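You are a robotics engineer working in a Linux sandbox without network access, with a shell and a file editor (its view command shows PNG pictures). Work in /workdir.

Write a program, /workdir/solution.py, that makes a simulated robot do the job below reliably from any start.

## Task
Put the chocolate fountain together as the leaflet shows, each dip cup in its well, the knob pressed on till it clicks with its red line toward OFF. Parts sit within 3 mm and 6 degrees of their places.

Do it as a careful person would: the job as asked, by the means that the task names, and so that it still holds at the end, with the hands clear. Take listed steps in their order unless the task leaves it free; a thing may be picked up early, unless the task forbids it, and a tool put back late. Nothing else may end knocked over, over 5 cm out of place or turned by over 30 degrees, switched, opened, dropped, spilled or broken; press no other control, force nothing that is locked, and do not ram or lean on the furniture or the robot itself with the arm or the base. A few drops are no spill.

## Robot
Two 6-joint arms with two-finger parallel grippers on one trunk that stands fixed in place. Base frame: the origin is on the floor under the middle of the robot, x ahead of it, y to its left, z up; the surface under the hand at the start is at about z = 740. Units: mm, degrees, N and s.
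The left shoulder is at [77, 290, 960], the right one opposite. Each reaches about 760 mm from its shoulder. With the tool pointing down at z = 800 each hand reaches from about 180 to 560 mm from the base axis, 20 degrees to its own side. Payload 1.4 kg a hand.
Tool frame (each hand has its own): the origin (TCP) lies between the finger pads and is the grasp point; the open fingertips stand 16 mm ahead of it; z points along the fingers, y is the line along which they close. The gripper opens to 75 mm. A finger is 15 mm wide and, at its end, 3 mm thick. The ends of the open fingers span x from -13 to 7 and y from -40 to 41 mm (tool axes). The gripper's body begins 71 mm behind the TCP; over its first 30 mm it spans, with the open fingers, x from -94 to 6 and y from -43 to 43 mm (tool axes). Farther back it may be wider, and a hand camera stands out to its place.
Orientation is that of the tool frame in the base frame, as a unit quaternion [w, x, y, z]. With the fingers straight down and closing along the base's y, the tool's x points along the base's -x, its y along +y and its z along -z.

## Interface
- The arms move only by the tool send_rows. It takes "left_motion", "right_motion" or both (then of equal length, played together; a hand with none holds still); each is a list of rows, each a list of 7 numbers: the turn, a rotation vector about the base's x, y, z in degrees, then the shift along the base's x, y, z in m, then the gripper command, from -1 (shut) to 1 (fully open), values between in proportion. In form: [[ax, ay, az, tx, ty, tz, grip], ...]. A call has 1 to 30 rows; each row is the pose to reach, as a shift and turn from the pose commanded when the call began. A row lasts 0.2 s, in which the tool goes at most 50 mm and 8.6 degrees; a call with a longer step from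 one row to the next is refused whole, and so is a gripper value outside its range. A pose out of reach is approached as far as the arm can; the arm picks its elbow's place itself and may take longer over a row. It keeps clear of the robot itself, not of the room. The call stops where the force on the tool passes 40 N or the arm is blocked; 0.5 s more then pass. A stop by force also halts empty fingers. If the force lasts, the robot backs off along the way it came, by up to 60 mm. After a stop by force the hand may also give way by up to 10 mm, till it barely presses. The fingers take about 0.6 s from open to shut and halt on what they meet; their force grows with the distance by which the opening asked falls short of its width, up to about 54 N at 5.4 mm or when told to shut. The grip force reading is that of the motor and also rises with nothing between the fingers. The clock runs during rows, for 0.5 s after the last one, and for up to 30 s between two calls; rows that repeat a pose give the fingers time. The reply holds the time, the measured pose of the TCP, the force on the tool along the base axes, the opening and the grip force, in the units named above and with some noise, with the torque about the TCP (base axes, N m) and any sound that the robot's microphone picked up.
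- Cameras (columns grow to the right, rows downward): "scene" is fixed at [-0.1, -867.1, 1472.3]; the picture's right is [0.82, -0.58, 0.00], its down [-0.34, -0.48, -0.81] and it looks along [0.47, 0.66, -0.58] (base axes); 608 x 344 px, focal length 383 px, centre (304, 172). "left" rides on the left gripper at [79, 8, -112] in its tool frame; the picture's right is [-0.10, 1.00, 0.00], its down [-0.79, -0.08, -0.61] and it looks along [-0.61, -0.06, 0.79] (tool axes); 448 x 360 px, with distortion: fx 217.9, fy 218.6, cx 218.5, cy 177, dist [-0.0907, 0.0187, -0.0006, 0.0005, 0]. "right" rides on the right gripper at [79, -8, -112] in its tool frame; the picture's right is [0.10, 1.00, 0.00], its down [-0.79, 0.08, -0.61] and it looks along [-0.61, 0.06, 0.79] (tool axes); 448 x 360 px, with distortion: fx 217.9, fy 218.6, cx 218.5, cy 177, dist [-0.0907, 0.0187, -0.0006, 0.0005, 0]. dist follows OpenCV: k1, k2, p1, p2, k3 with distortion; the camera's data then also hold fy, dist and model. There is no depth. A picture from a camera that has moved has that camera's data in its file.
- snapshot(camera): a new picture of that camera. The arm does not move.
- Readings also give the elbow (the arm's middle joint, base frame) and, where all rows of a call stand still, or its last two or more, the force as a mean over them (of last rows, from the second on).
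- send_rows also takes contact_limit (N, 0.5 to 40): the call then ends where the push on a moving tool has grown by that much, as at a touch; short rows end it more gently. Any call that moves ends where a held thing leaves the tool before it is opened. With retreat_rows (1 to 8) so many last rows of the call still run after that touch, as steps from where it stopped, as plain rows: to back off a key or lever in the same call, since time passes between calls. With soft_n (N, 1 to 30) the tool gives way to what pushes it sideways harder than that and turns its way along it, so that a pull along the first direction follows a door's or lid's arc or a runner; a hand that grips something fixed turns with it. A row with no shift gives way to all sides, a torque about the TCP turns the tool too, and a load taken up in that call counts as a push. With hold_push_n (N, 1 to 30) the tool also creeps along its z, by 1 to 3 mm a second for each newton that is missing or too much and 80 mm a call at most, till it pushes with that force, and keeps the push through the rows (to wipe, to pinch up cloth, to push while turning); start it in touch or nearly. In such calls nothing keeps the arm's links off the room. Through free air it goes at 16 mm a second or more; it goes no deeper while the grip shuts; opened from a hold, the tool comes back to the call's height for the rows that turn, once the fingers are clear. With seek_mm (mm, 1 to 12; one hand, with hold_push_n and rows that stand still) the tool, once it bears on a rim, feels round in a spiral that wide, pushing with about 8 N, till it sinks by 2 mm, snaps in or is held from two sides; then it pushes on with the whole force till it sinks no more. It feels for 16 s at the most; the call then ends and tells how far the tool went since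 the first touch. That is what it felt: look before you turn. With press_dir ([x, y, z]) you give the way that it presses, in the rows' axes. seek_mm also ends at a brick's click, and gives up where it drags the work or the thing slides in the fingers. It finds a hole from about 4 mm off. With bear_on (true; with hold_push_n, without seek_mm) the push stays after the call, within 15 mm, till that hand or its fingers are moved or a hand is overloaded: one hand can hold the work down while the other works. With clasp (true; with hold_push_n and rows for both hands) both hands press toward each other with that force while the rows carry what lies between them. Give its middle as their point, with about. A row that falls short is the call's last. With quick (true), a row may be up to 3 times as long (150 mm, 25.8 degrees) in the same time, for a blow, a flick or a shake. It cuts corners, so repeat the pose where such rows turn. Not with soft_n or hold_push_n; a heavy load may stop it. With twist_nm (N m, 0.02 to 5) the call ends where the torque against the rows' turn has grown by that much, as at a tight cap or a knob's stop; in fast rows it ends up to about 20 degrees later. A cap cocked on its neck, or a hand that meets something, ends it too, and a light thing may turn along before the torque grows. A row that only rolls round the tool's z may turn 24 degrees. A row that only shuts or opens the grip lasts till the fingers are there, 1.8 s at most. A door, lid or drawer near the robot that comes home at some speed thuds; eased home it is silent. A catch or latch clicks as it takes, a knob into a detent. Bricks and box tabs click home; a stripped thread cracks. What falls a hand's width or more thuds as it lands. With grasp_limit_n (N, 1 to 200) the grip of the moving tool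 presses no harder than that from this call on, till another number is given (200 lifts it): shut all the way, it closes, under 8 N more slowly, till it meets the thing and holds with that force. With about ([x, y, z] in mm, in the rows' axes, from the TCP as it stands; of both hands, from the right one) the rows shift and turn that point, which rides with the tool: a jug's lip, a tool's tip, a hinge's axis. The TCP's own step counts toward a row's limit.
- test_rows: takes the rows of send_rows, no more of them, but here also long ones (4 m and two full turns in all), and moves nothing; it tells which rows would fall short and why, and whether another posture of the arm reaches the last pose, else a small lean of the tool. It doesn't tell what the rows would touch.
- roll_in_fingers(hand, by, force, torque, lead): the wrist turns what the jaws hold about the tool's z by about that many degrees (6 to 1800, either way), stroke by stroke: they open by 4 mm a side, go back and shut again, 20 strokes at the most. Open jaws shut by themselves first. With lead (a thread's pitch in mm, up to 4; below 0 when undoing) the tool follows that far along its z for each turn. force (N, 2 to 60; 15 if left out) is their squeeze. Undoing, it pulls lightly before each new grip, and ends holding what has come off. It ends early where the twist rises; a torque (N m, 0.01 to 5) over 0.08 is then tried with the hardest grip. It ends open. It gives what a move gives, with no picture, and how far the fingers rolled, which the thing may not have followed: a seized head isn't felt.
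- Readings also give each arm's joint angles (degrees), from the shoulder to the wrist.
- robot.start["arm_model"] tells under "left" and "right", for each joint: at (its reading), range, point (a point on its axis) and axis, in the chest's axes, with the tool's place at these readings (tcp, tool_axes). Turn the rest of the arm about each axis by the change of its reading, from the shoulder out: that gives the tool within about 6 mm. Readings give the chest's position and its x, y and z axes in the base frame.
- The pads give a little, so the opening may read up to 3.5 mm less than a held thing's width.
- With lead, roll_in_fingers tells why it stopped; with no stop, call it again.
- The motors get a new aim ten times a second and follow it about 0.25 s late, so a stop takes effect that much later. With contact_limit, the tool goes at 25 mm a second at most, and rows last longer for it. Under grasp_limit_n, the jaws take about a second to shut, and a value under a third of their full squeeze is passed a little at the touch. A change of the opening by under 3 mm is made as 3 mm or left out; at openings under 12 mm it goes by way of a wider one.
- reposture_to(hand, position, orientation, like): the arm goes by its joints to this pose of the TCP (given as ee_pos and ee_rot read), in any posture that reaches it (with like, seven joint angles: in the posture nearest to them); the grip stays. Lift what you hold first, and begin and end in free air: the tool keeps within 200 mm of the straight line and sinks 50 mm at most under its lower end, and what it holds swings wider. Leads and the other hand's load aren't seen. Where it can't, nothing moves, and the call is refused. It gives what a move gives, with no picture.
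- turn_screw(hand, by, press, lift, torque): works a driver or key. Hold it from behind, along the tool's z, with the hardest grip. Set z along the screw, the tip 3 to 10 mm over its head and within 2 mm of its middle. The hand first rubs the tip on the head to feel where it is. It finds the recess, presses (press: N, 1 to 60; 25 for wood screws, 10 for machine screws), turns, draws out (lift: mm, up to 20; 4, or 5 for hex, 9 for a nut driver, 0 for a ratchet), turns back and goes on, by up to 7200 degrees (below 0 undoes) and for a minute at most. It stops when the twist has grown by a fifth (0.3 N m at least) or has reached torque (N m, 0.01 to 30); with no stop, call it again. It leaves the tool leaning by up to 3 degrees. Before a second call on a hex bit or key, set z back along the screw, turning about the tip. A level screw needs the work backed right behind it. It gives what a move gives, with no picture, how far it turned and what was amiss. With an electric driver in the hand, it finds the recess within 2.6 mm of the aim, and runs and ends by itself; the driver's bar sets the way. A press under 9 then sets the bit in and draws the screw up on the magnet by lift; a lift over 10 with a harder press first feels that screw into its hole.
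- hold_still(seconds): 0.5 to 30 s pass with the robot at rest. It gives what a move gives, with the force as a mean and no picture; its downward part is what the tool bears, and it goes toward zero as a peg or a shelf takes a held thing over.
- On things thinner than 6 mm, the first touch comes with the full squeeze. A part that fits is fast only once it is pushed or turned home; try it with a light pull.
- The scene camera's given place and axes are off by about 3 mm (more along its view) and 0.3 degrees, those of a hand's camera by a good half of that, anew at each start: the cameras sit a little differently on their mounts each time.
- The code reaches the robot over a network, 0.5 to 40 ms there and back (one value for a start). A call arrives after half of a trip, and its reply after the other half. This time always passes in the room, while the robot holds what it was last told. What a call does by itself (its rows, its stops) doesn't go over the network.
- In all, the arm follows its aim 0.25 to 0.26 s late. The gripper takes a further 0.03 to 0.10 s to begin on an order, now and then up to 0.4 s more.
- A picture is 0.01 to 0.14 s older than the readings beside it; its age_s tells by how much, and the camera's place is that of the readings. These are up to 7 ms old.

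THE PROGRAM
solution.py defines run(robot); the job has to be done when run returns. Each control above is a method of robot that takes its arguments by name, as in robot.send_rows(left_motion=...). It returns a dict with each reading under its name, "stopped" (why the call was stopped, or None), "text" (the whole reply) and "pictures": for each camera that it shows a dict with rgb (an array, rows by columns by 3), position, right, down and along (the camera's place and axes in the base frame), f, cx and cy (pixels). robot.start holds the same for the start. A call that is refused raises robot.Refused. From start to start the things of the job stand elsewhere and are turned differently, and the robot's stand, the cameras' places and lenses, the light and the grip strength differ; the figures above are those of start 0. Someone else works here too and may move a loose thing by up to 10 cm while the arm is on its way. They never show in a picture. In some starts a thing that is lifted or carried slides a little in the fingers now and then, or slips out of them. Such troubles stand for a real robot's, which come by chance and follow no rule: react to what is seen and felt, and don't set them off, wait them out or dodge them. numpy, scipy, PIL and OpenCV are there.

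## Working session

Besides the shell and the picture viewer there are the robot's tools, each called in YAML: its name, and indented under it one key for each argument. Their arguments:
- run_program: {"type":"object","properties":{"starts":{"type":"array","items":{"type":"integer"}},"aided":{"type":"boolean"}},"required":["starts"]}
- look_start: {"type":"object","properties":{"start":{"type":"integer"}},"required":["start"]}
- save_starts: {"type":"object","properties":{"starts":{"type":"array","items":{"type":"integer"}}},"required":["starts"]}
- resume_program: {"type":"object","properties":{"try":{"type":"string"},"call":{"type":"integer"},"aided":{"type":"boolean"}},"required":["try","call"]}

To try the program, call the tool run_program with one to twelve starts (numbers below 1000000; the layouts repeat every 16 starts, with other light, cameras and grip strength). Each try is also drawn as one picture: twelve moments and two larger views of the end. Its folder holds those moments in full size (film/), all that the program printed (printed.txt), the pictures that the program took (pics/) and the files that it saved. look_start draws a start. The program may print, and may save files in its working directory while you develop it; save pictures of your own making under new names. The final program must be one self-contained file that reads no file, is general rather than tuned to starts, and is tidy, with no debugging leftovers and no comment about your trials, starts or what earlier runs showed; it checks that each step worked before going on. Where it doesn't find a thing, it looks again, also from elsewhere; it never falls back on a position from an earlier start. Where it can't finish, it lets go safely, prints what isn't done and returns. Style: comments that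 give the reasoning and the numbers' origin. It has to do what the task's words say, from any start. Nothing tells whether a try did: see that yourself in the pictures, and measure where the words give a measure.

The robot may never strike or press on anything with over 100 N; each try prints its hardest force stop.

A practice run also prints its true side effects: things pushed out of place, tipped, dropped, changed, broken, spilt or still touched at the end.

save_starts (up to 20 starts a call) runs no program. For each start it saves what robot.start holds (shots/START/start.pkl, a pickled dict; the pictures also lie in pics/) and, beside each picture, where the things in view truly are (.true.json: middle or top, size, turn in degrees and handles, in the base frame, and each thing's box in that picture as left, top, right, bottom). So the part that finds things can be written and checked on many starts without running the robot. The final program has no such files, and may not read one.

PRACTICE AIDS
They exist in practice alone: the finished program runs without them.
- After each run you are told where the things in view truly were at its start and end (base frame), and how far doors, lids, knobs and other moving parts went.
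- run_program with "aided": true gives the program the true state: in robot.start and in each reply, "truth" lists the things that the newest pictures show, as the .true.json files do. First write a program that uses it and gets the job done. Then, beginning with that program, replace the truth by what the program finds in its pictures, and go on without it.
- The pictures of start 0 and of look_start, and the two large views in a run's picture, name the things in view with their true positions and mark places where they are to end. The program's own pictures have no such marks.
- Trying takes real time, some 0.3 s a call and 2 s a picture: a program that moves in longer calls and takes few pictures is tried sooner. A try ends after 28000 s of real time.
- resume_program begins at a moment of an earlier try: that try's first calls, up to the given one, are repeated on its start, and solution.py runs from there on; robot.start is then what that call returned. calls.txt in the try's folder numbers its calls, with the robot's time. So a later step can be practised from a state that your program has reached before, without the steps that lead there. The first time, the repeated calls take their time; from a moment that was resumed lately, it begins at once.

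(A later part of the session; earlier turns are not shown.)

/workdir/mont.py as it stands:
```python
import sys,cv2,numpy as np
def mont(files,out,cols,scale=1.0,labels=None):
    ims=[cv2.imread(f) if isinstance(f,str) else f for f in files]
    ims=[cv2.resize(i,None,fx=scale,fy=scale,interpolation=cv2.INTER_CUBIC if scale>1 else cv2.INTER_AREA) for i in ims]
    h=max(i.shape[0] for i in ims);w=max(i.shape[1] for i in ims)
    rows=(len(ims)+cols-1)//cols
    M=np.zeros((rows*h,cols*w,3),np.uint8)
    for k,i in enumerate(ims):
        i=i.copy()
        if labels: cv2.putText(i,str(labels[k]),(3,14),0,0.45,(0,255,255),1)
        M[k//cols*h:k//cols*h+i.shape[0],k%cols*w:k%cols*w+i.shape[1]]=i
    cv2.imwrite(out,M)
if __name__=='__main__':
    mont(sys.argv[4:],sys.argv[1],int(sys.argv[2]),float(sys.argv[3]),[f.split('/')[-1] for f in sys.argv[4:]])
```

View /workdir/v/a.png

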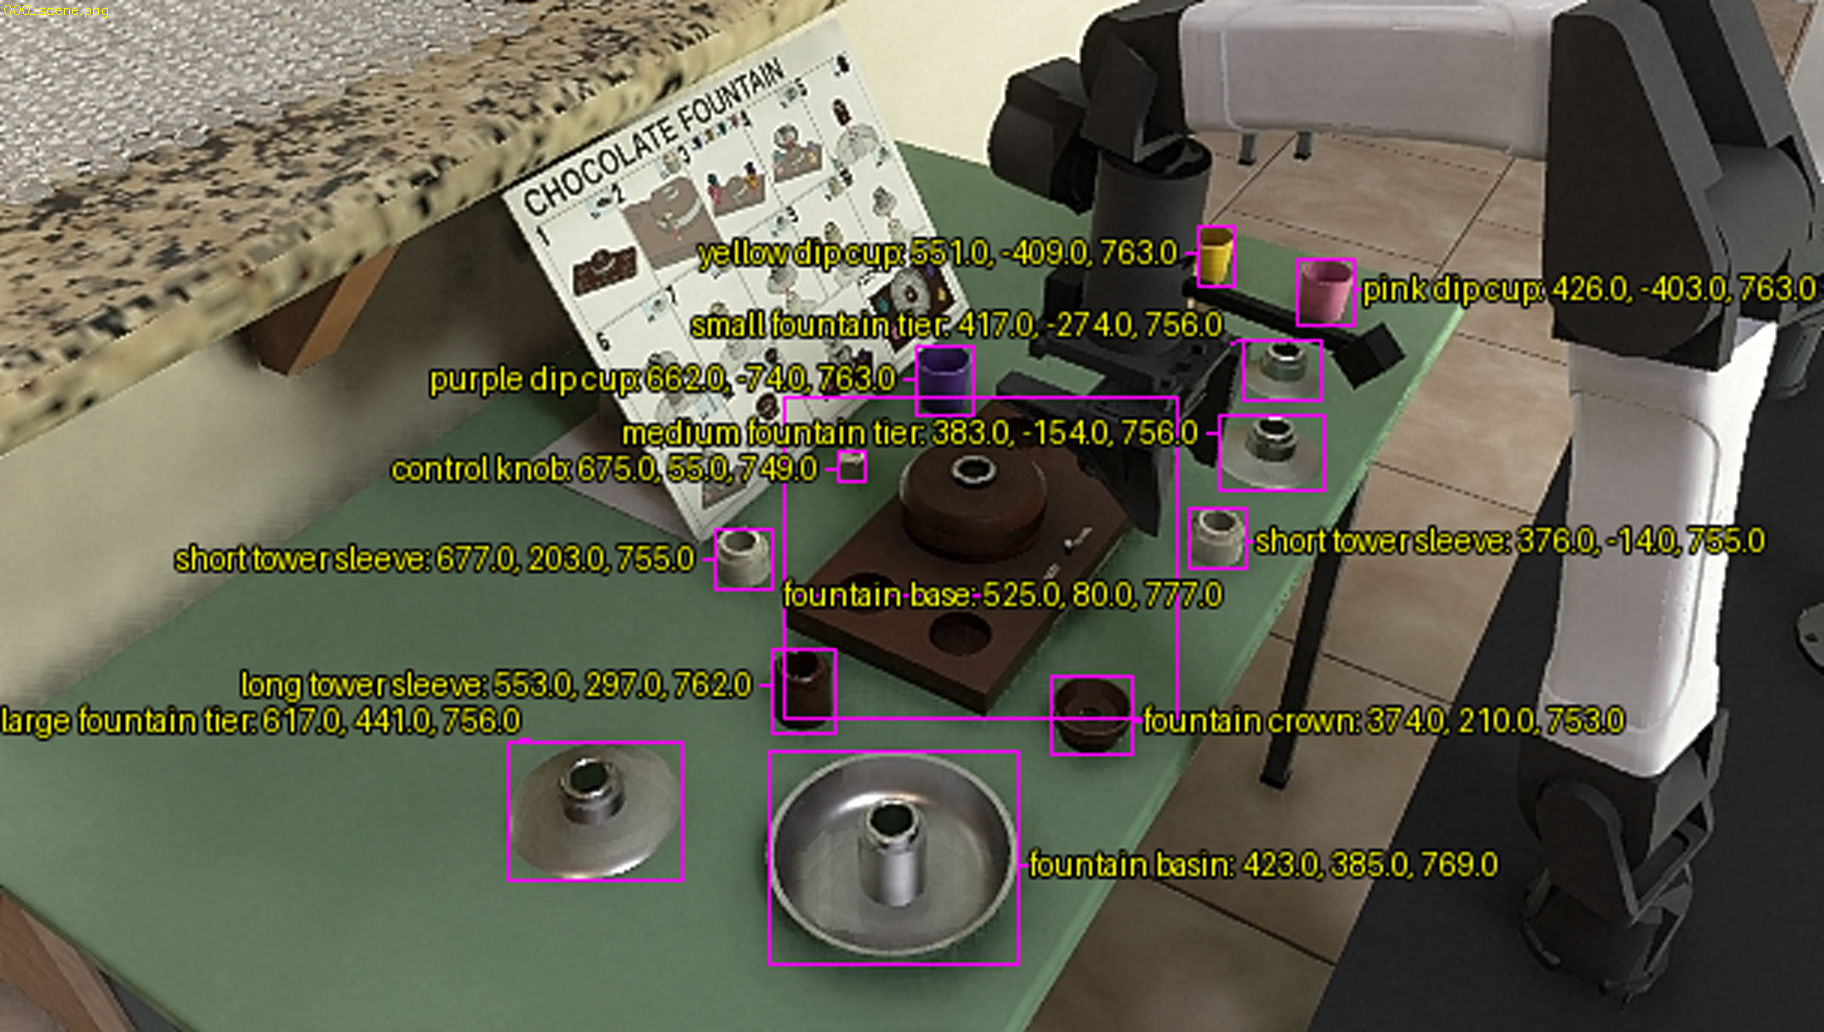

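View /workdir/v/b.png

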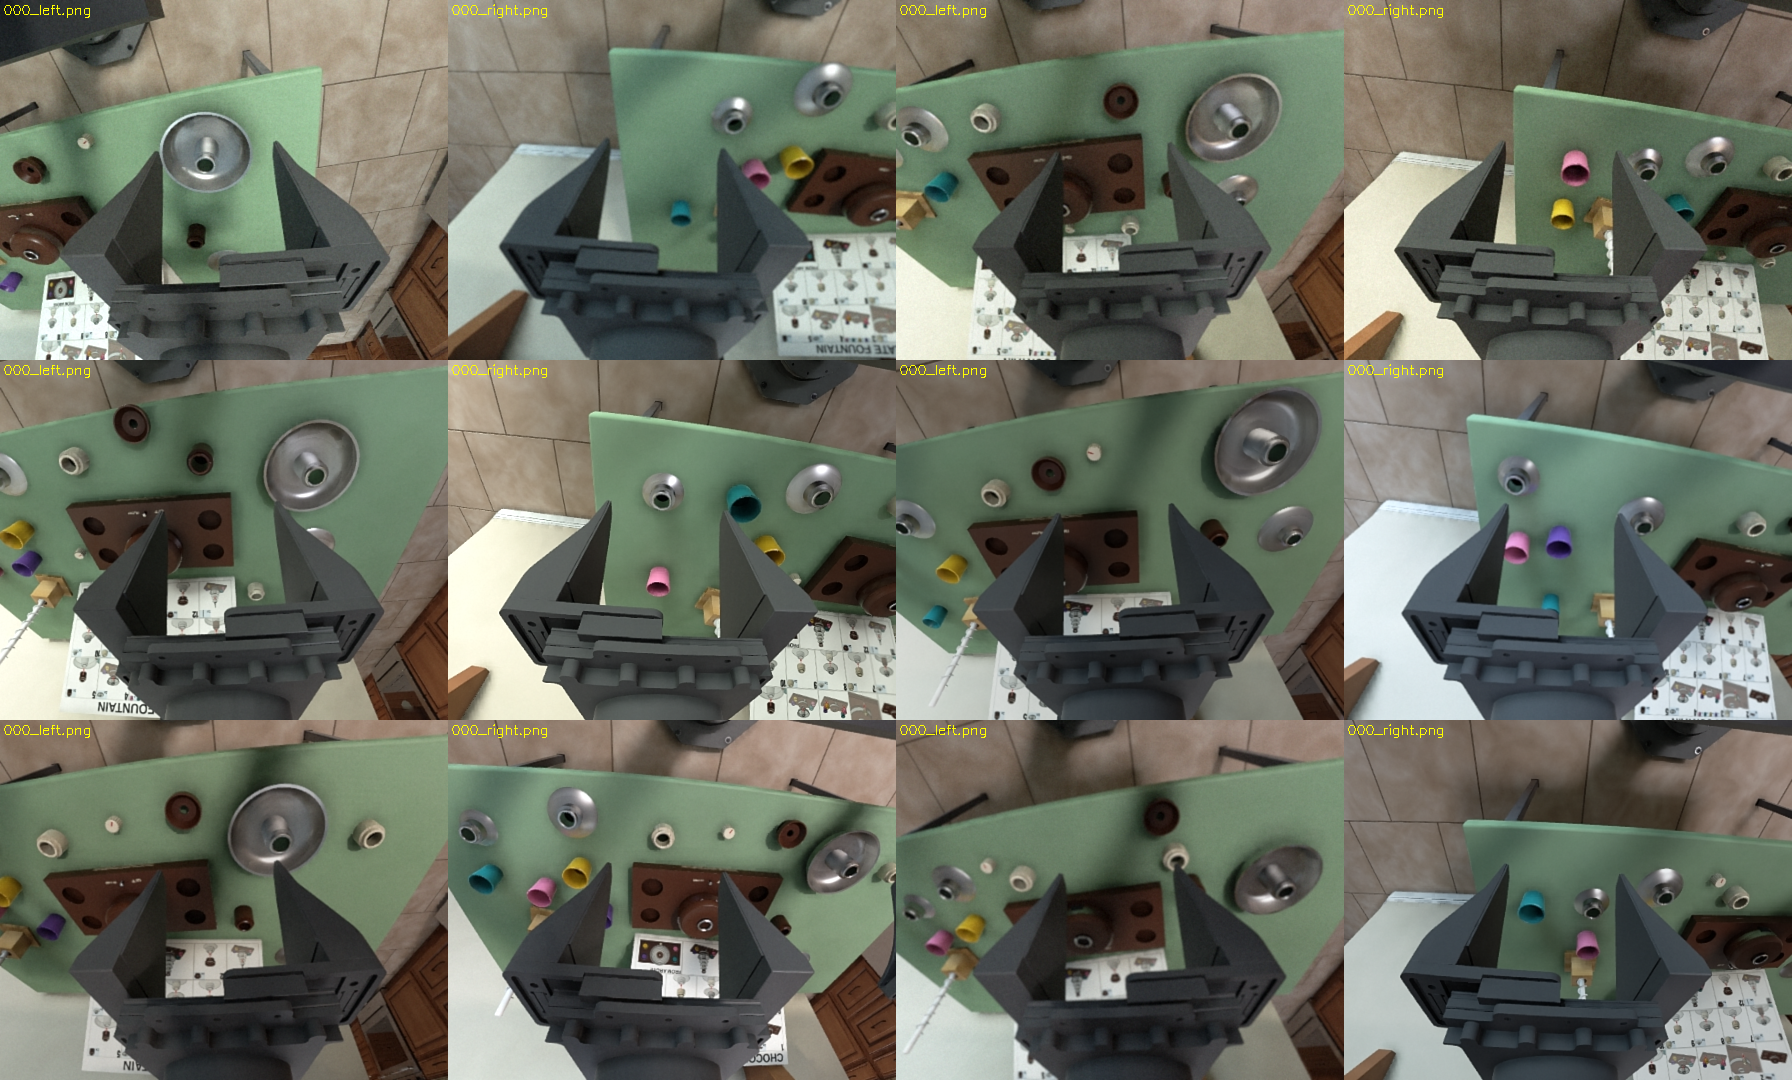

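```bash
mkdir -p /workdir/dev; cd /workdir/dev; cat > kin.py <<'E'
import numpy as np, pickle
from scipy.spatial.transform import Rotation as Rot
d=pickle.load(open('/workdir/shots/0/start.pkl','rb'))
for side in ['left','right']:
    m=d['arm_model'][side]
    P=np.array(m['point']);A=np.array(m['axis'])
    print(side,[round(float(np.linalg.norm(P[i+1]-P[i])),1) for i in range(6)],np.linalg.norm(np.array(m['tcp'])-P[6]))
for s in range(16):
    d=pickle.load(open(f'/workdir/shots/{s}/start.pkl','rb'))
    print(s,[ (d['arm_model'][k]['point'][0],d['arm_model'][k]['axis'][0]) for k in ['left','right']], d['pictures']['left']['age_s'])
E
python3 kin.py
cat > base0.py <<'E'
import numpy as np, cv2, time, pickle
from scipy.spatial.transform import Rotation as Rot
def quat(q): return Rot.from_quat([q[1],q[2],q[3],q[0]]).as_matrix()
def toolR(az,tilt,roll=0.0):
    R0=np.diag([-1.,1,-1])
    return Rot.from_euler('z',az,degrees=True).as_matrix()@Rot.from_euler('y',-tilt,degrees=True).as_matrix()@R0@Rot.from_euler('z',roll,degrees=True).as_matrix()
class A:
    def __init__(s,robot,side):
        s.r=robot;s.side=side;s.last=robot.start
        s.p=np.array(robot.start[side+'_ee_pos'],float);s.R=quat(robot.start[side+'_ee_rot']);s.g=1.0
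        s.base=np.array([60,300 if side=='left' else -300.])
    def az(s,p): return np.degrees(np.arctan2(p[1]-s.base[1],p[0]-s.base[0]))
    def move(s,p,R=None,g=None,step=30,hold=1,**k):
        p=np.array(p,float);R=s.R if R is None else R
        if g is not None:s.g=g
        rv=Rot.from_matrix(R@s.R.T).as_rotvec(degrees=True);d=p-s.p
        n=int(max(1,np.ceil(np.linalg.norm(d)/step),np.ceil(np.linalg.norm(rv)/6)))
        rows=[[*(rv*min(1,i/n)),*(d*min(1,i/n)/1000),s.g] for i in range(1,n+1+hold)]
        t=time.time()
        r=s.r.send_rows(**{s.side+'_motion':[[float(x) for x in q] for q in rows]},**k)
        s.p=p;s.R=R;s.last=r
        e=np.array(r[s.side+'_ee_pos'])-p
        er=Rot.from_matrix(quat(r[s.side+'_ee_rot'])@R.T).as_rotvec(degrees=True)
        print(s.side,'move',p.round(),'err',e.round(1),er.round(1),'F',r[s.side+'_force'],'stop',r['stopped'],list(r.get('pictures',{})),'t',r['clock'],round(time.time()-t,1))
        return r
LOG=[]
def snap(robot,cam,tag=''):
    r=robot.snapshot(camera=cam)
    LOG.append((tag,cam,r))
    return r
def save(): pickle.dump(LOG,open('log.pkl','wb'))
E
cat > e1.py <<'E'
def run(robot):
    print(robot.start.keys())
    L=A(robot,'left');Rr=A(robot,'right')
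    r=Rr.move([280,-430,1000],toolR(-20,0))
    print(r['text'])
    r=L.move([400,130,980],toolR(-20,20))
    r=snap(robot,'left');print(r['text'],r.keys()); print(r.get('truth'))
    for p,az,t in [([520,150,950],-10,45),([600,170,930],0,55),([600,70,930],0,55),([600,-20,930],-10,55),([570,-20,870],-10,55),([570,70,870],-5,55),([570,170,870],0,55),([500,170,950],0,35),([500,0,950],-30,20),([490,0,880],-30,20),([490,0,880],-30,35)]:
        L.move(p,toolR(az,t));snap(robot,'left')
    snap(robot,'scene')
    save()
E
cat base0.py e1.py > ../solution.py
```

```text
left [45.5, 0.0, 264.0, 252.3, 83.8, 53.0] 138.1948262417953
right [45.5, 0.0, 264.0, 252.2, 83.9, 53.0] 138.20090448329202
0 [([60.0, 300.0, -40.9], [0.0, 0.0, -1.0]), ([60.0, -300.0, -40.9], [0.0, 0.0, 1.0])] 0.042
1 [([60.0, 300.0, -40.9], [0.0, 0.0, -1.0]), ([60.0, -300.0, -40.9], [0.0, 0.0, 1.0])] 0.114
2 [([60.0, 300.0, -40.9], [0.0, 0.0, -1.0]), ([60.0, -300.0, -40.9], [0.0, 0.0, 1.0])] 0.041
3 [([60.0, 300.0, -40.9], [0.0, 0.0, -1.0]), ([60.0, -300.0, -40.9], [0.0, 0.0, 1.0])] 0.037
4 [([60.0, 300.0, -40.9], [0.0, 0.0, -1.0]), ([60.0, -300.0, -40.9], [0.0, 0.0, 1.0])] 0.047
5 [([60.0, 300.0, -40.9], [0.0, 0.0, -1.0]), ([60.0, -300.0, -40.9], [0.0, 0.0, 1.0])] 0.034
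6 [([60.0, 300.0, -40.9], [0.0, 0.0, -1.0]), ([60.0, -300.0, -40.9], [0.0, 0.0, 1.0])] 0.043
7 [([60.0, 300.0, -40.9], [0.0, 0.0, -1.0]), ([60.0, -300.0, -40.9], [0.0, 0.0, 1.0])] 0.038
8 [([60.0, 300.0, -40.9], [0.0, 0.0, -1.0]), ([60.0, -300.0, -40.9], [0.0, 0.0, 1.0])] 0.045
9 [([60.0, 300.0, -40.9], [0.0, 0.0, -1.0]), ([60.0, -300.0, -40.9], [0.0, 0.0, 1.0])] 0.038
10 [([60.0, 300.0, -40.9], [0.0, 0.0, -1.0]), ([60.0, -300.0, -40.9], [0.0, 0.0, 1.0])] 0.038
11 [([60.0, 300.0, -40.9], [0.0, 0.0, -1.0]), ([60.0, -300.0, -40.9], [0.0, 0.0, 1.0])] 0.041
12 [([60.0, 300.0, -40.9], [0.0, 0.0, -1.0]), ([60.0, -300.0, -40.9], [0.0, 0.0, 1.0])] 0.045
13 [([60.0, 300.0, -40.9], [0.0, 0.0, -1.0]), ([60.0, -300.0, -40.9], [0.0, 0.0, 1.0])] 0.042
14 [([60.0, 300.0, -40.9], [0.0, 0.0, -1.0]), ([60.0, -300.0, -40.9], [0.0, 0.0, 1.0])] 0.052
15 [([60.0, 300.0, -40.9], [0.0, 0.0, -1.0]), ([60.0, -300.0, -40.9], [0.0, 0.0, 1.0])] 0.046
```

run_program:
  starts: [0]
  aided: true

```text
start 0: the program ran to its end; ended at 21 s after 26 calls; force stops 0; side effects: none; picture: runs/003_start0/film.png
truly, at the start (base frame, mm): fountain base middle [504.0, -23.0, 777.0], turned -93.0 degrees; fountain basin middle [407.0, 392.0, 769.0], turned -115.0 degrees; long tower sleeve middle [366.0, 131.0, 762.0], turned 65.0 degrees; large fountain tier middle [643.0, 408.0, 756.0], turned -152.0 degrees; short tower sleeve middle [484.0, 205.0, 755.0], turned 178.0 degrees; medium fountain tier middle [325.0, -284.0, 756.0], turned 108.0 degrees; short tower sleeve middle [338.0, -97.0, 755.0], turned 59.0 degrees; small fountain tier middle [397.0, -471.0, 756.0], turned -35.0 degrees; fountain auger middle [654.0, -320.0, 864.0], turned -113.0 degrees; fountain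 crown middle [401.0, 239.0, 753.0], turned 143.0 degrees; pink dip cup middle [506.0, -383.0, 763.0], turned -25.0 degrees; teal dip cup middle [621.0, -531.0, 763.0], turned -4.0 degrees; yellow dip cup middle [426.0, -230.0, 763.0], turned 7.0 degrees; purple dip cup middle [545.0, -300.0, 763.0], turned -55.0 degrees; control knob middle [342.0, -19.0, 749.0], turned -53.0 degrees; fountain leaflet middle [729.0, 72.0, 873.0], turned -90.0 degrees
truly, at the end (base frame, mm): fountain base middle [504.0, -23.0, 777.0], turned -93.0 degrees; fountain basin middle [407.0, 392.0, 769.0], turned -115.0 degrees; long tower sleeve middle [366.0, 131.0, 762.0], turned 65.0 degrees; large fountain tier middle [643.0, 408.0, 756.0], turned -152.0 degrees; short tower sleeve middle [484.0, 205.0, 755.0], turned 178.0 degrees; medium fountain tier middle [325.0, -284.0, 756.0], turned 108.0 degrees; short tower sleeve middle [338.0, -97.0, 755.0], turned 59.0 degrees; small fountain tier middle [397.0, -471.0, 756.0], turned -35.0 degrees; fountain auger middle [654.0, -320.0, 864.0], turned -113.0 degrees; fountain crown middle [401.0, 239.0, 753.0], turned 143.0 degrees; pink dip cup middle [506.0, -383.0, 763.0], turned -25.0 degrees; teal dip cup middle [621.0, -531.0, 763.0], turned -4.0 degrees; yellow dip cup middle [426.0, -230.0, 763.0], turned 7.0 degrees; purple dip cup middle [545.0, -300.0, 763.0], turned -55.0 degrees; control knob middle [342.0, -19.0, 749.0], turned -53.0 degrees; fountain leaflet middle [729.0, 72.0, 873.0], turned -90.0 degrees
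, 770.0]}, {'name': 'small fountain tier', 'centre': [397.0, -471.0, 756.0], 'size': [72.0, 72.0, 32.0], 'yaw': -35.0, 'tilt': 0, 'foot_top_z': [740.0, 772.0]}, {'name': 'fountain auger', 'centre': [654.0, -320.0, 864.0], 'size': [22.0, 22.0, 233.0], 'yaw': -113.0, 'tilt': 0, 'foot_top_z': [748.0, 981.0]}, {'name': 'fountain crown', 'centre': [401.0, 239.0, 753.0], 'size': [54.0, 54.0, 26.0], 'yaw': 143.0, 'tilt': 0, 'foot_top_z': [740.0, 766.0]}, {'name': 'pink dip cup', 'centre': [506.0, -383.0, 763.0], 'size': [50.0, 48.0, 46.0], 'yaw': -25.0, 'tilt': 0, 'foot_top_z': [740.0, 786.0]}, {'name': 'teal dip cup', 'centre': [621.0, -531.0, 763.0], 'size': [50.0, 48.0, 46.0], 'yaw': -4.0, 'tilt': 0, 'foot_top_z': [740.0, 786.0]}, {'name': 'yellow dip cup', 'centre': [426.0, -230.0, 763.0], 'size': [50.0, 48.0, 46.0], 'yaw': 7.0, 'tilt': 0, 'foot_top_z': [740.0, 786.0]}, {'name': 'purple dip cup', 'centre': [545.0, -300.0, 763.0], 'size': [50.0, 48.0, 46.0], 'yaw': -55.0, 'tilt': 0, 'foot_top_z': [740.0, 786.0]}, {'name': 'control knob', 'centre': [342.0, -19.0, 749.0], 'size': [23.0, 23.0, 18.0], 'yaw': -53.0, 'tilt': 0, 'foot_top_z': [740.0, 757.0]}, {'name': 'fountain leaflet', 'centre': [729.0, 72.0, 873.0], 'size': [420.0, 193.0, 265.0], 'yaw': -90.0, 'tilt': 0, 'foot_top_z': [740.0, 1005.0]}]
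left move [520. 150. 950.] err [-0.7 -1.6  1.1] [-0.3  0.  -0.4] F [-2.6, 0.1, -0.3] stop None [] t 6.6 1.1
left move [600. 170. 930.] err [-2.  -0.1 -0.5] [-0.1  0.3 -0.6] F [-7.0, 1.4, -1.3] stop None [] t 8.0 0.9
left move [600.  70. 930.] err [0.2 0.4 3.3] [-0.5 -0.3 -0.4] F [1.3, 1.0, -0.3] stop None [] t 9.6 1.0
left move [600. -20. 930.] err [1.7 2.9 3.5] [-0.5 -0.5  0.4] F [-3.9, 3.6, 0.4] stop None [] t 10.9 0.9
left move [570. -20. 870.] err [ 0.3  1.  -5.7] [ 0.3  0.6 -0.4] F [3.2, -2.7, -0.6] stop None [] t 12.3 0.9
left move [570.  70. 870.] err [ 0.7  0.1 -4.6] [ 0.6  0.4 -0. ] F [2.3, -0.5, -0.5] stop None [] t 13.7 0.9
left move [570. 170. 870.] err [-0.2  0.3 -3.5] [0.2 0.4 0.1] F [-5.1, -0.1, 0.3] stop None [] t 15.2 1.1
left move [500. 170. 950.] err [ 0.3  2.6 -4.6] [ 0.4  0.1 -0. ] F [0.9, -0.5, -3.0] stop None [] t 16.8 1.1
left move [500.   0. 950.] err [ 2.2 10.1  0.6] [-0.5 -1.6  2. ] F [-2.0, 2.0, -0.2] stop None [] t 18.6 1.3
left move [490.   0. 880.] err [-1.5 10.9 -5.8] [ 0.2 -0.4  1.5] F [4.6, -2.1, 0.4] stop None [] t 20.0 0.9
left move [490.   0. 880.] err [-1.8  9.5 -4.8] [-0.7  0.3  1.5] F [-0.5, 1.3, -0.6] stop None [] t 21.3 0.9
```

```bash
cd /workdir; ls runs/003_start0 runs/003_start0/*/; cut -c1-400 runs/003_start0/printed.txt | head -70; cat runs/003_start0/calls.txt | head -8; python3 mont.py v/a.png 4 1 runs/003_start0/pics/*left.png
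```

```text
runs/003_start0:
calls.txt
film
film.png
log.pkl
pics
printed.txt
solution.py

runs/003_start0/film/:
00_0s.png
01_0s.png
02_7s.png
03_7s.png
04_12s.png
05_12s.png
06_19s.png
07_19s.png
08_21s.png
09_21s.png
10_21s.png
11_21s.png

runs/003_start0/pics/:
000_left.json
000_left.png
000_right.json
000_right.png
000_scene.json
000_scene.png
003_left.json
003_left.png
006_left.json
006_left.png
008_left.json
008_left.png
010_left.json
010_left.png
012_left.json
012_left.png
015_left.json
015_left.png
017_left.json
017_left.png
019_left.json
019_left.png
021_left.json
021_left.png
024_left.json
024_left.png
026_left.json
026_left.png
028_left.json
028_left.png
029_scene.json
029_scene.png
dict_keys(['stopped', 'text', 'clock', 'left_ee_pos', 'left_ee_rot', 'left_force', 'left_moment', 'left_finger_gap', 'left_gripper_force', 'left_joint angles', 'left_elbow', 'right_ee_pos', 'right_ee_rot', 'right_force', 'right_moment', 'right_finger_gap', 'right_gripper_force', 'right_joint angles', 'right_elbow', 'chest position', 'chest axes', 'truth', 'pictures', 'arm_model'])
right move [ 280. -430. 1000.] err [ 1.6 -0.8 -0.8] [-0.2 -0.1 -0.1] F [-1.5, 2.1, -2.2] stop None [] t 3.1 2.2
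clock: 3.1
left_ee_pos: [306.8, 132.6, 971.5]
left_ee_rot: [0.0, 0.0, 1.0, -0.003]
left_force: [-0.2, -0.1, 0.2]
left_moment: [0.0, 0.0, -0.03]
left_finger_gap: 75.1
left_gripper_force: 0.1
left_joint angles: [29.8, 13.7, 0.0, 91.2, 74.9, 89.6, 29.8]
left_elbow: [131.0, 259.0, 1217.0]
right_ee_pos: [281.6, -430.8, 999.2]
right_ee_rot: [0.001, 0.175, 0.985, -0.002]
right_force: [-1.5, 2.1, -2.2]
right_moment: [0.02, -0.03, -0.04]
right_finger_gap: 75.1
right_gripper_force: 0.0
right_joint angles: [-29.0, 6.1, 0.0, 93.7, 80.0, 90.1, -8.8]
right_elbow: [102.0, -323.1, 1223.3]
right joints allow a turn about the tool's z of: [130.0, -110.0]
chest position: [0.0, -0.0, 960.0]
chest axes: [[1.0, 0.0, 0.0], [0.0, 1.0, 0.0], [0.0, 0.0, 1.0]]
left move [400. 130. 980.] err [-3.4 -1.7 -1.4] [-0.1  0.6 -0.2] F [-2.6, 0.2, -0.7] stop None [] t 4.9 1.2
taken dict_keys(['stopped', 'text', 'taken', 'truth', 'pictures'])
[{'name': 'fountain base', 'centre': [504.0, -23.0, 777.0], 'size': [320.0, 170.0, 74.0], 'yaw': -93.0, 'tilt': 0, 'foot_top_z': [740.0, 814.0]}, {'name': 'fountain basin', 'centre': [407.0, 392.0, 769.0], 'size': [151.0, 151.0, 58.0], 'yaw': -115.0, 'tilt': 0, 'foot_top_z': [740.0, 798.0]}, {'name': 'long tower sleeve', 'centre': [366.0, 131.0, 762.0], 'size': [42.0, 42.0, 44.0], 'yaw': 65.0, 'ti
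left move [520. 150. 950.] err [-0.7 -1.6  1.1] [-0.3  0.  -0.4] F [-2.6, 0.1, -0.3] stop None [] t 6.6 1.1
left move [600. 170. 930.] err [-2.  -0.1 -0.5] [-0.1  0.3 -0.6] F [-7.0, 1.4, -1.3] stop None [] t 8.0 0.9
left move [600.  70. 930.] err [0.2 0.4 3.3] [-0.5 -0.3 -0.4] F [1.3, 1.0, -0.3] stop None [] t 9.6 1.0
left move [600. -20. 930.] err [1.7 2.9 3.5] [-0.5 -0.5  0.4] F [-3.9, 3.6, 0.4] stop None [] t 10.9 0.9
left move [570. -20. 870.] err [ 0.3  1.  -5.7] [ 0.3  0.6 -0.4] F [3.2, -2.7, -0.6] stop None [] t 12.3 0.9
left move [570.  70. 870.] err [ 0.7  0.1 -4.6] [ 0.6  0.4 -0. ] F [2.3, -0.5, -0.5] stop None [] t 13.7 0.9
left move [570. 170. 870.] err [-0.2  0.3 -3.5] [0.2 0.4 0.1] F [-5.1, -0.1, 0.3] stop None [] t 15.2 1.1
left move [500. 170. 950.] err [ 0.3  2.6 -4.6] [ 0.4  0.1 -0. ] F [0.9, -0.5, -3.0] stop None [] t 16.8 1.1
left move [500.   0. 950.] err [ 2.2 10.1  0.6] [-0.5 -1.6  2. ] F [-2.0, 2.0, -0.2] stop None [] t 18.6 1.3
left move [490.   0. 880.] err [-1.5 10.9 -5.8] [ 0.2 -0.4  1.5] F [4.6, -2.1, 0.4] stop None [] t 20.0 0.9
left move [490.   0. 880.] err [-1.8  9.5 -4.8] [-0.7  0.3  1.5] F [-0.5, 1.3, -0.6] stop None [] t 21.3 0.9
1 3.1 s send_rows
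2 4.9 s send_rows
3 4.9 s snapshot
4 6.6 s send_rows
5 6.7 s snapshot
6 8.0 s send_rows
7 8.0 s snapshot
8 9.6 s send_rows
```

View /workdir/v/a.png

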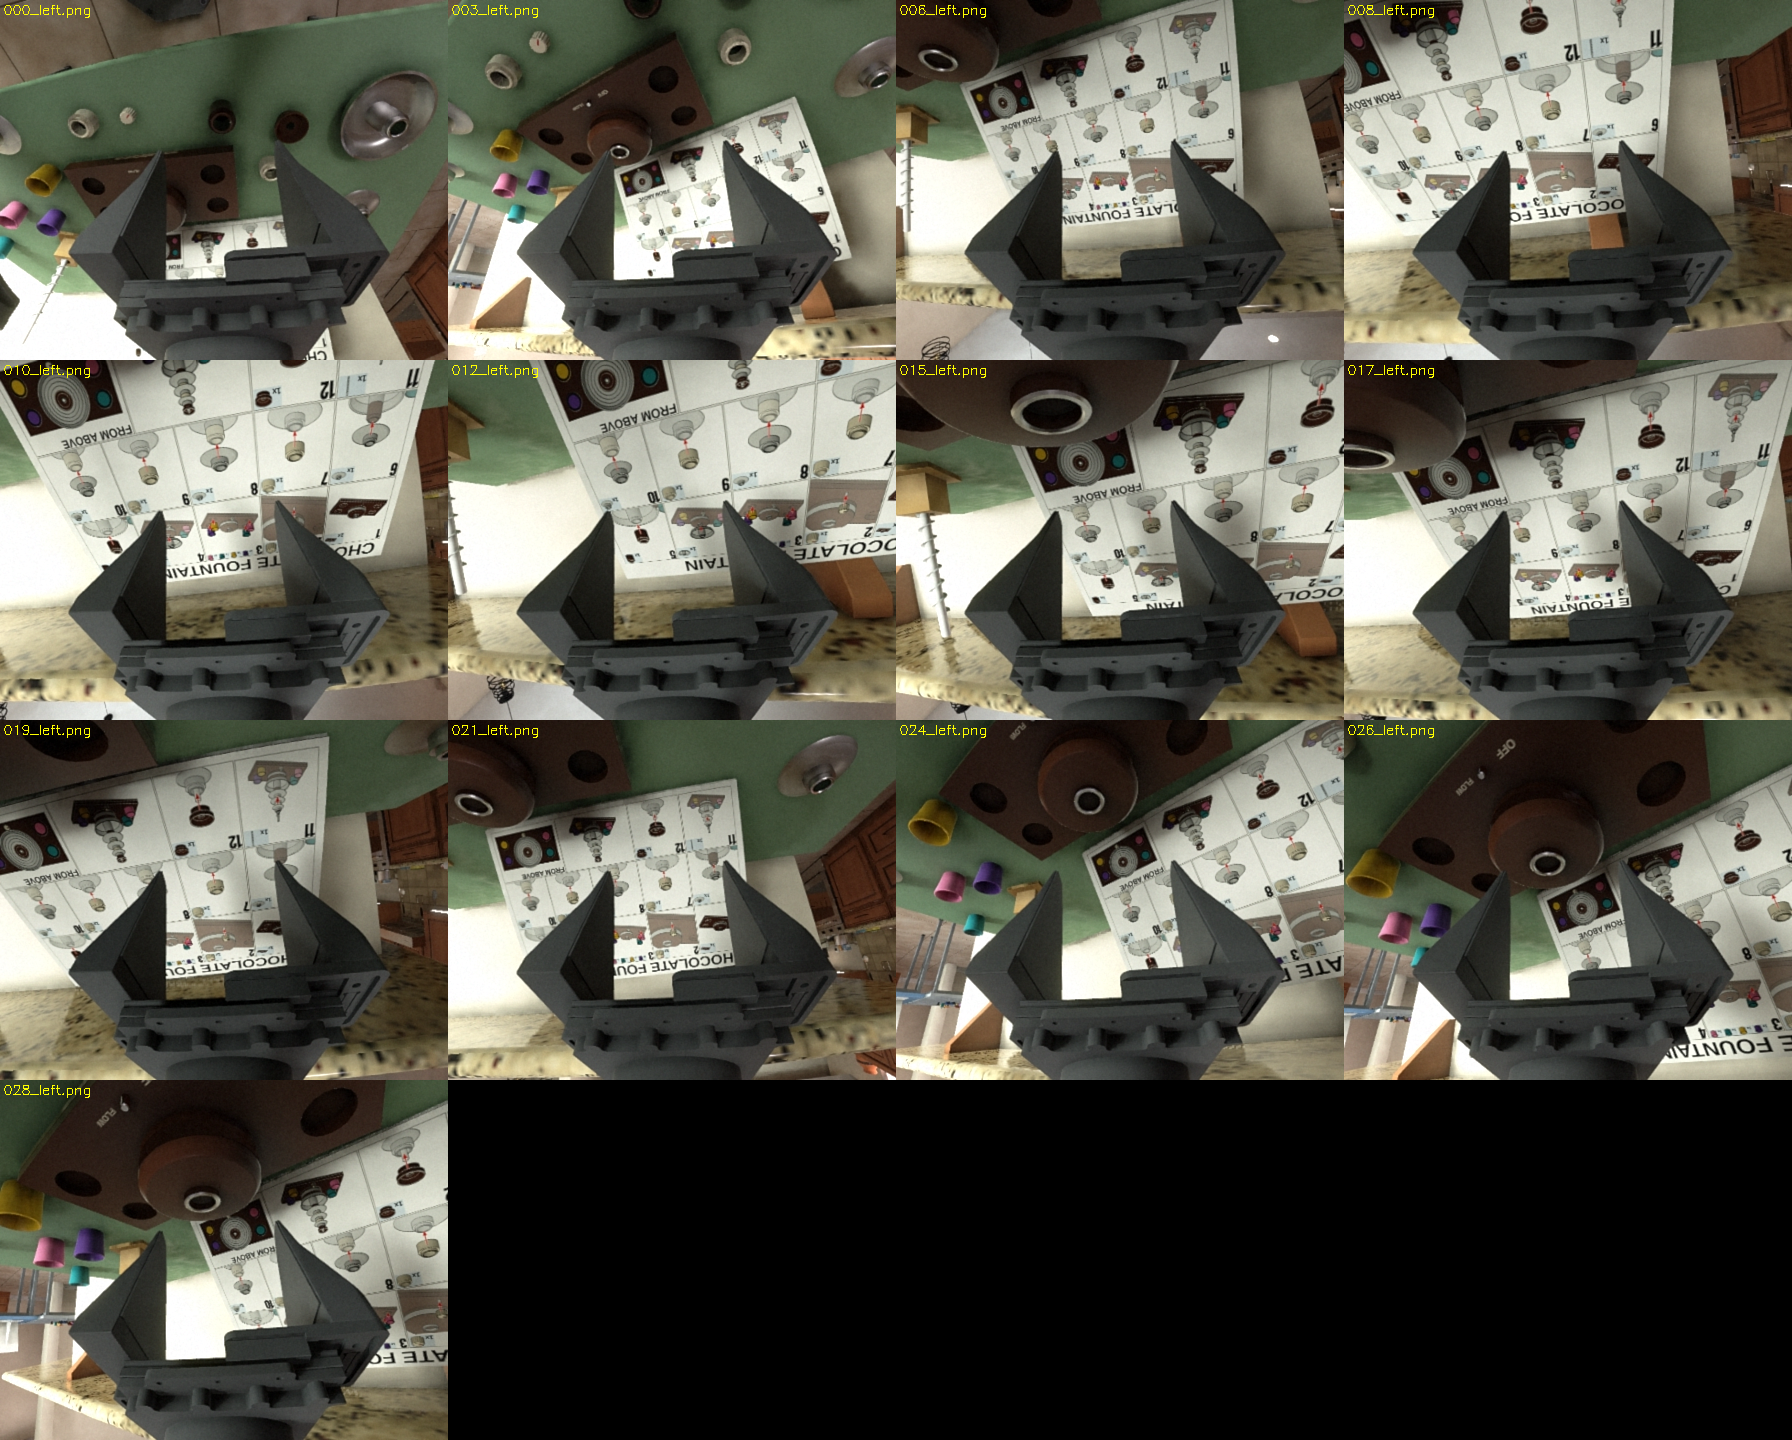

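```bash
cd /workdir; python3 -c "
import cv2
from mont import mont
ims=[cv2.rotate(cv2.imread(f'runs/003_start0/pics/{n:03d}_left.png')[:250],cv2.ROTATE_180) for n in (8,10,12,17)]
mont(ims,'v/a.png',2,2.2)"
```

```text
(no output)
```

View /workdir/v/a.png

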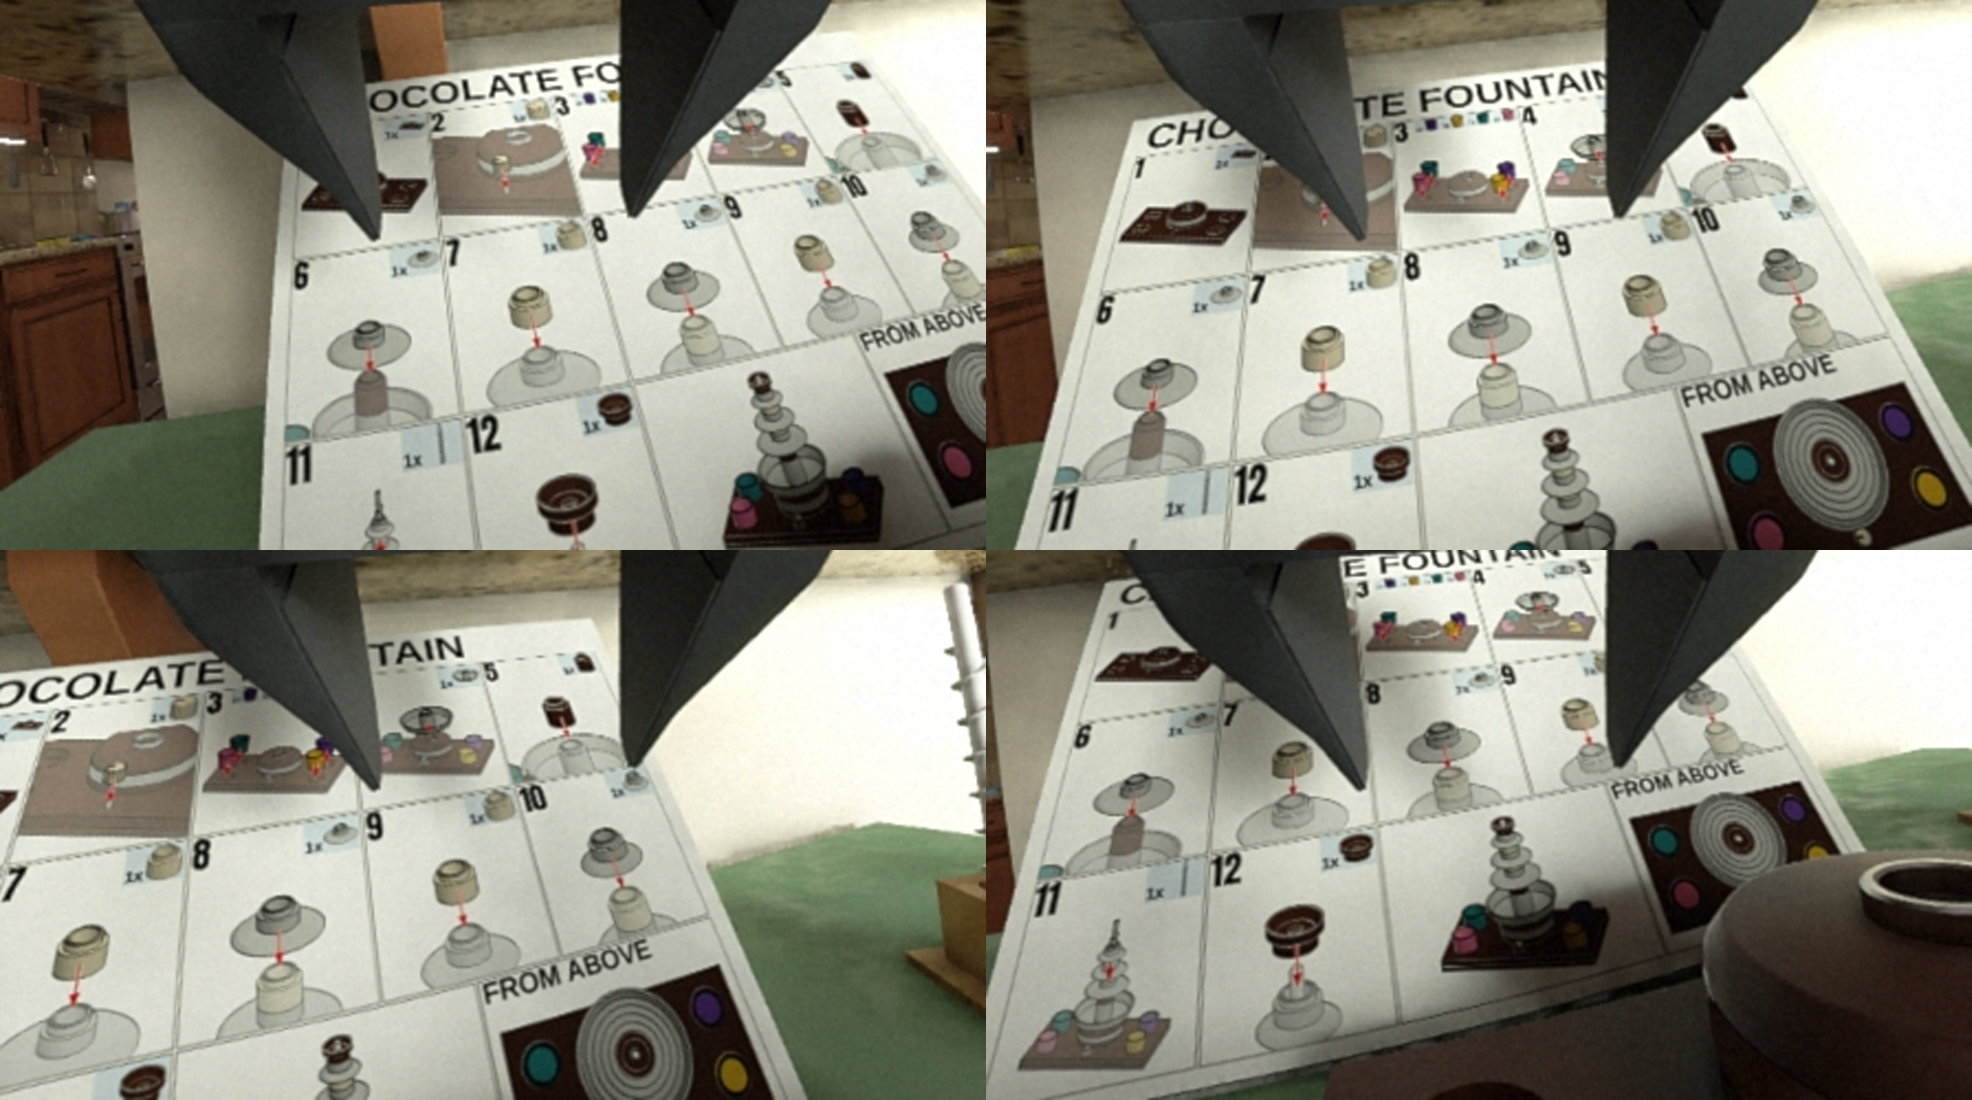

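```bash
cd /workdir/dev; cat > base1.py <<'E'
import numpy as np, cv2, time, pickle
from scipy.spatial.transform import Rotation as Rot
def quat(q): return Rot.from_quat([q[1],q[2],q[3],q[0]]).as_matrix()
def toolR(az,tilt,roll=0.0):
    R0=np.diag([-1.,1,-1])
    return Rot.from_euler('z',az,degrees=True).as_matrix()@Rot.from_euler('y',-tilt,degrees=True).as_matrix()@R0@Rot.from_euler('z',roll,degrees=True).as_matrix()
STATE={}
class A:
    def __init__(s,robot,side):
        s.r=robot;s.side=side;s.last=robot.start;STATE['last']=robot.start
        s.p=np.array(robot.start[side+'_ee_pos'],float);s.R=quat(robot.start[side+'_ee_rot']);s.g=1.0
        s.base=np.array([60,300 if side=='left' else -300.])
    def az(s,p): return np.degrees(np.arctan2(p[1]-s.base[1],p[0]-s.base[0]))
    def move(s,p,R=None,g=None,step=35,hold=1,quiet=False,**k):
        p=np.array(p,float);R=s.R if R is None else R
        if g is not None:s.g=g
        rv=Rot.from_matrix(R@s.R.T).as_rotvec(degrees=True);d=p-s.p
        n=int(max(1,np.ceil(np.linalg.norm(d)/step),np.ceil(np.linalg.norm(rv)/7)))
        rows=[[*(rv*min(1,i/n)),*(d*min(1,i/n)/1000),s.g] for i in range(1,n+1+hold)]
        t=time.time()
        r=s.r.send_rows(**{s.side+'_motion':[[float(x) for x in q] for q in rows]},**k)
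        s.p=p;s.R=R;s.last=r;STATE['last']=r
        e=np.array(r[s.side+'_ee_pos'])-p
        er=Rot.from_matrix(quat(r[s.side+'_ee_rot'])@R.T).as_rotvec(degrees=True)
        if not quiet or r['stopped']:print(s.side,'move',p.round(1),'err',e.round(1),er.round(1),'F',r[s.side+'_force'],'gap',r[s.side+'_finger_gap'],r[s.side+'_gripper_force'],'stop',r['stopped'],'t',r['clock'],[l for l in r['text'].split('\n') if not l.startswith(('left','right','chest','clock'))])
        return r
    def pos(s): return np.array(STATE['last'][s.side+'_ee_pos'])
    def rot(s): return quat(STATE['last'][s.side+'_ee_rot'])
LOG=[]
def snap(robot,cam,tag=''):
    r=robot.snapshot(camera=cam)
    LOG.append(dict(tag=tag,cam=cam,pic=r['pictures'][cam],truth=r.get('truth'),read={k:v for k,v in STATE['last'].items() if k not in('pictures','truth','text')}))
    return r
def save(): pickle.dump(LOG,open('log.pkl','wb'))
E
cat > e2.py <<'E'
def run(robot):
    L=A(robot,'left');Rr=A(robot,'right')
    rng=np.random.default_rng(1)
    T={t['name']:t for t in robot.start['truth']}
    aug=np.array(T['fountain auger']['centre'][:2]) if 'fountain auger' in T else np.array([600,-320])
    for arm,oth,sg in [(L,Rr,1),(Rr,L,-1)]:
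        oth.move([250,-sg*480,1020],toolR(-sg*40,0),quiet=True)
        pts=[]
        for rad,z,t in [(300,900,0),(380,880,0),(440,900,10),(500,900,25),(540,960,35),(480,1010,30),(350,1000,0),(400,900,30)]:
            a=[-42,-20,5] if len(pts)%6==0 else [5,-20,-42]
            for az in a:
                az=az*sg
                p=np.array([60+rad*np.cos(np.radians(az)),300*sg+rad*np.sin(np.radians(az)),z])
                if sg<0 and rad>430 and abs(az)<30: az=az+35; p=np.array([60+rad*np.cos(np.radians(az)),300*sg+rad*np.sin(np.radians(az)),z])
                pts.append((p,toolR(az+rng.uniform(-15,15),t)))
        for p,R in pts:
            arm.move(p,R,hold=1);snap(robot,arm.side)
    save()
E
cat base1.py e2.py > ../solution.py
```

```text
(no output)
```

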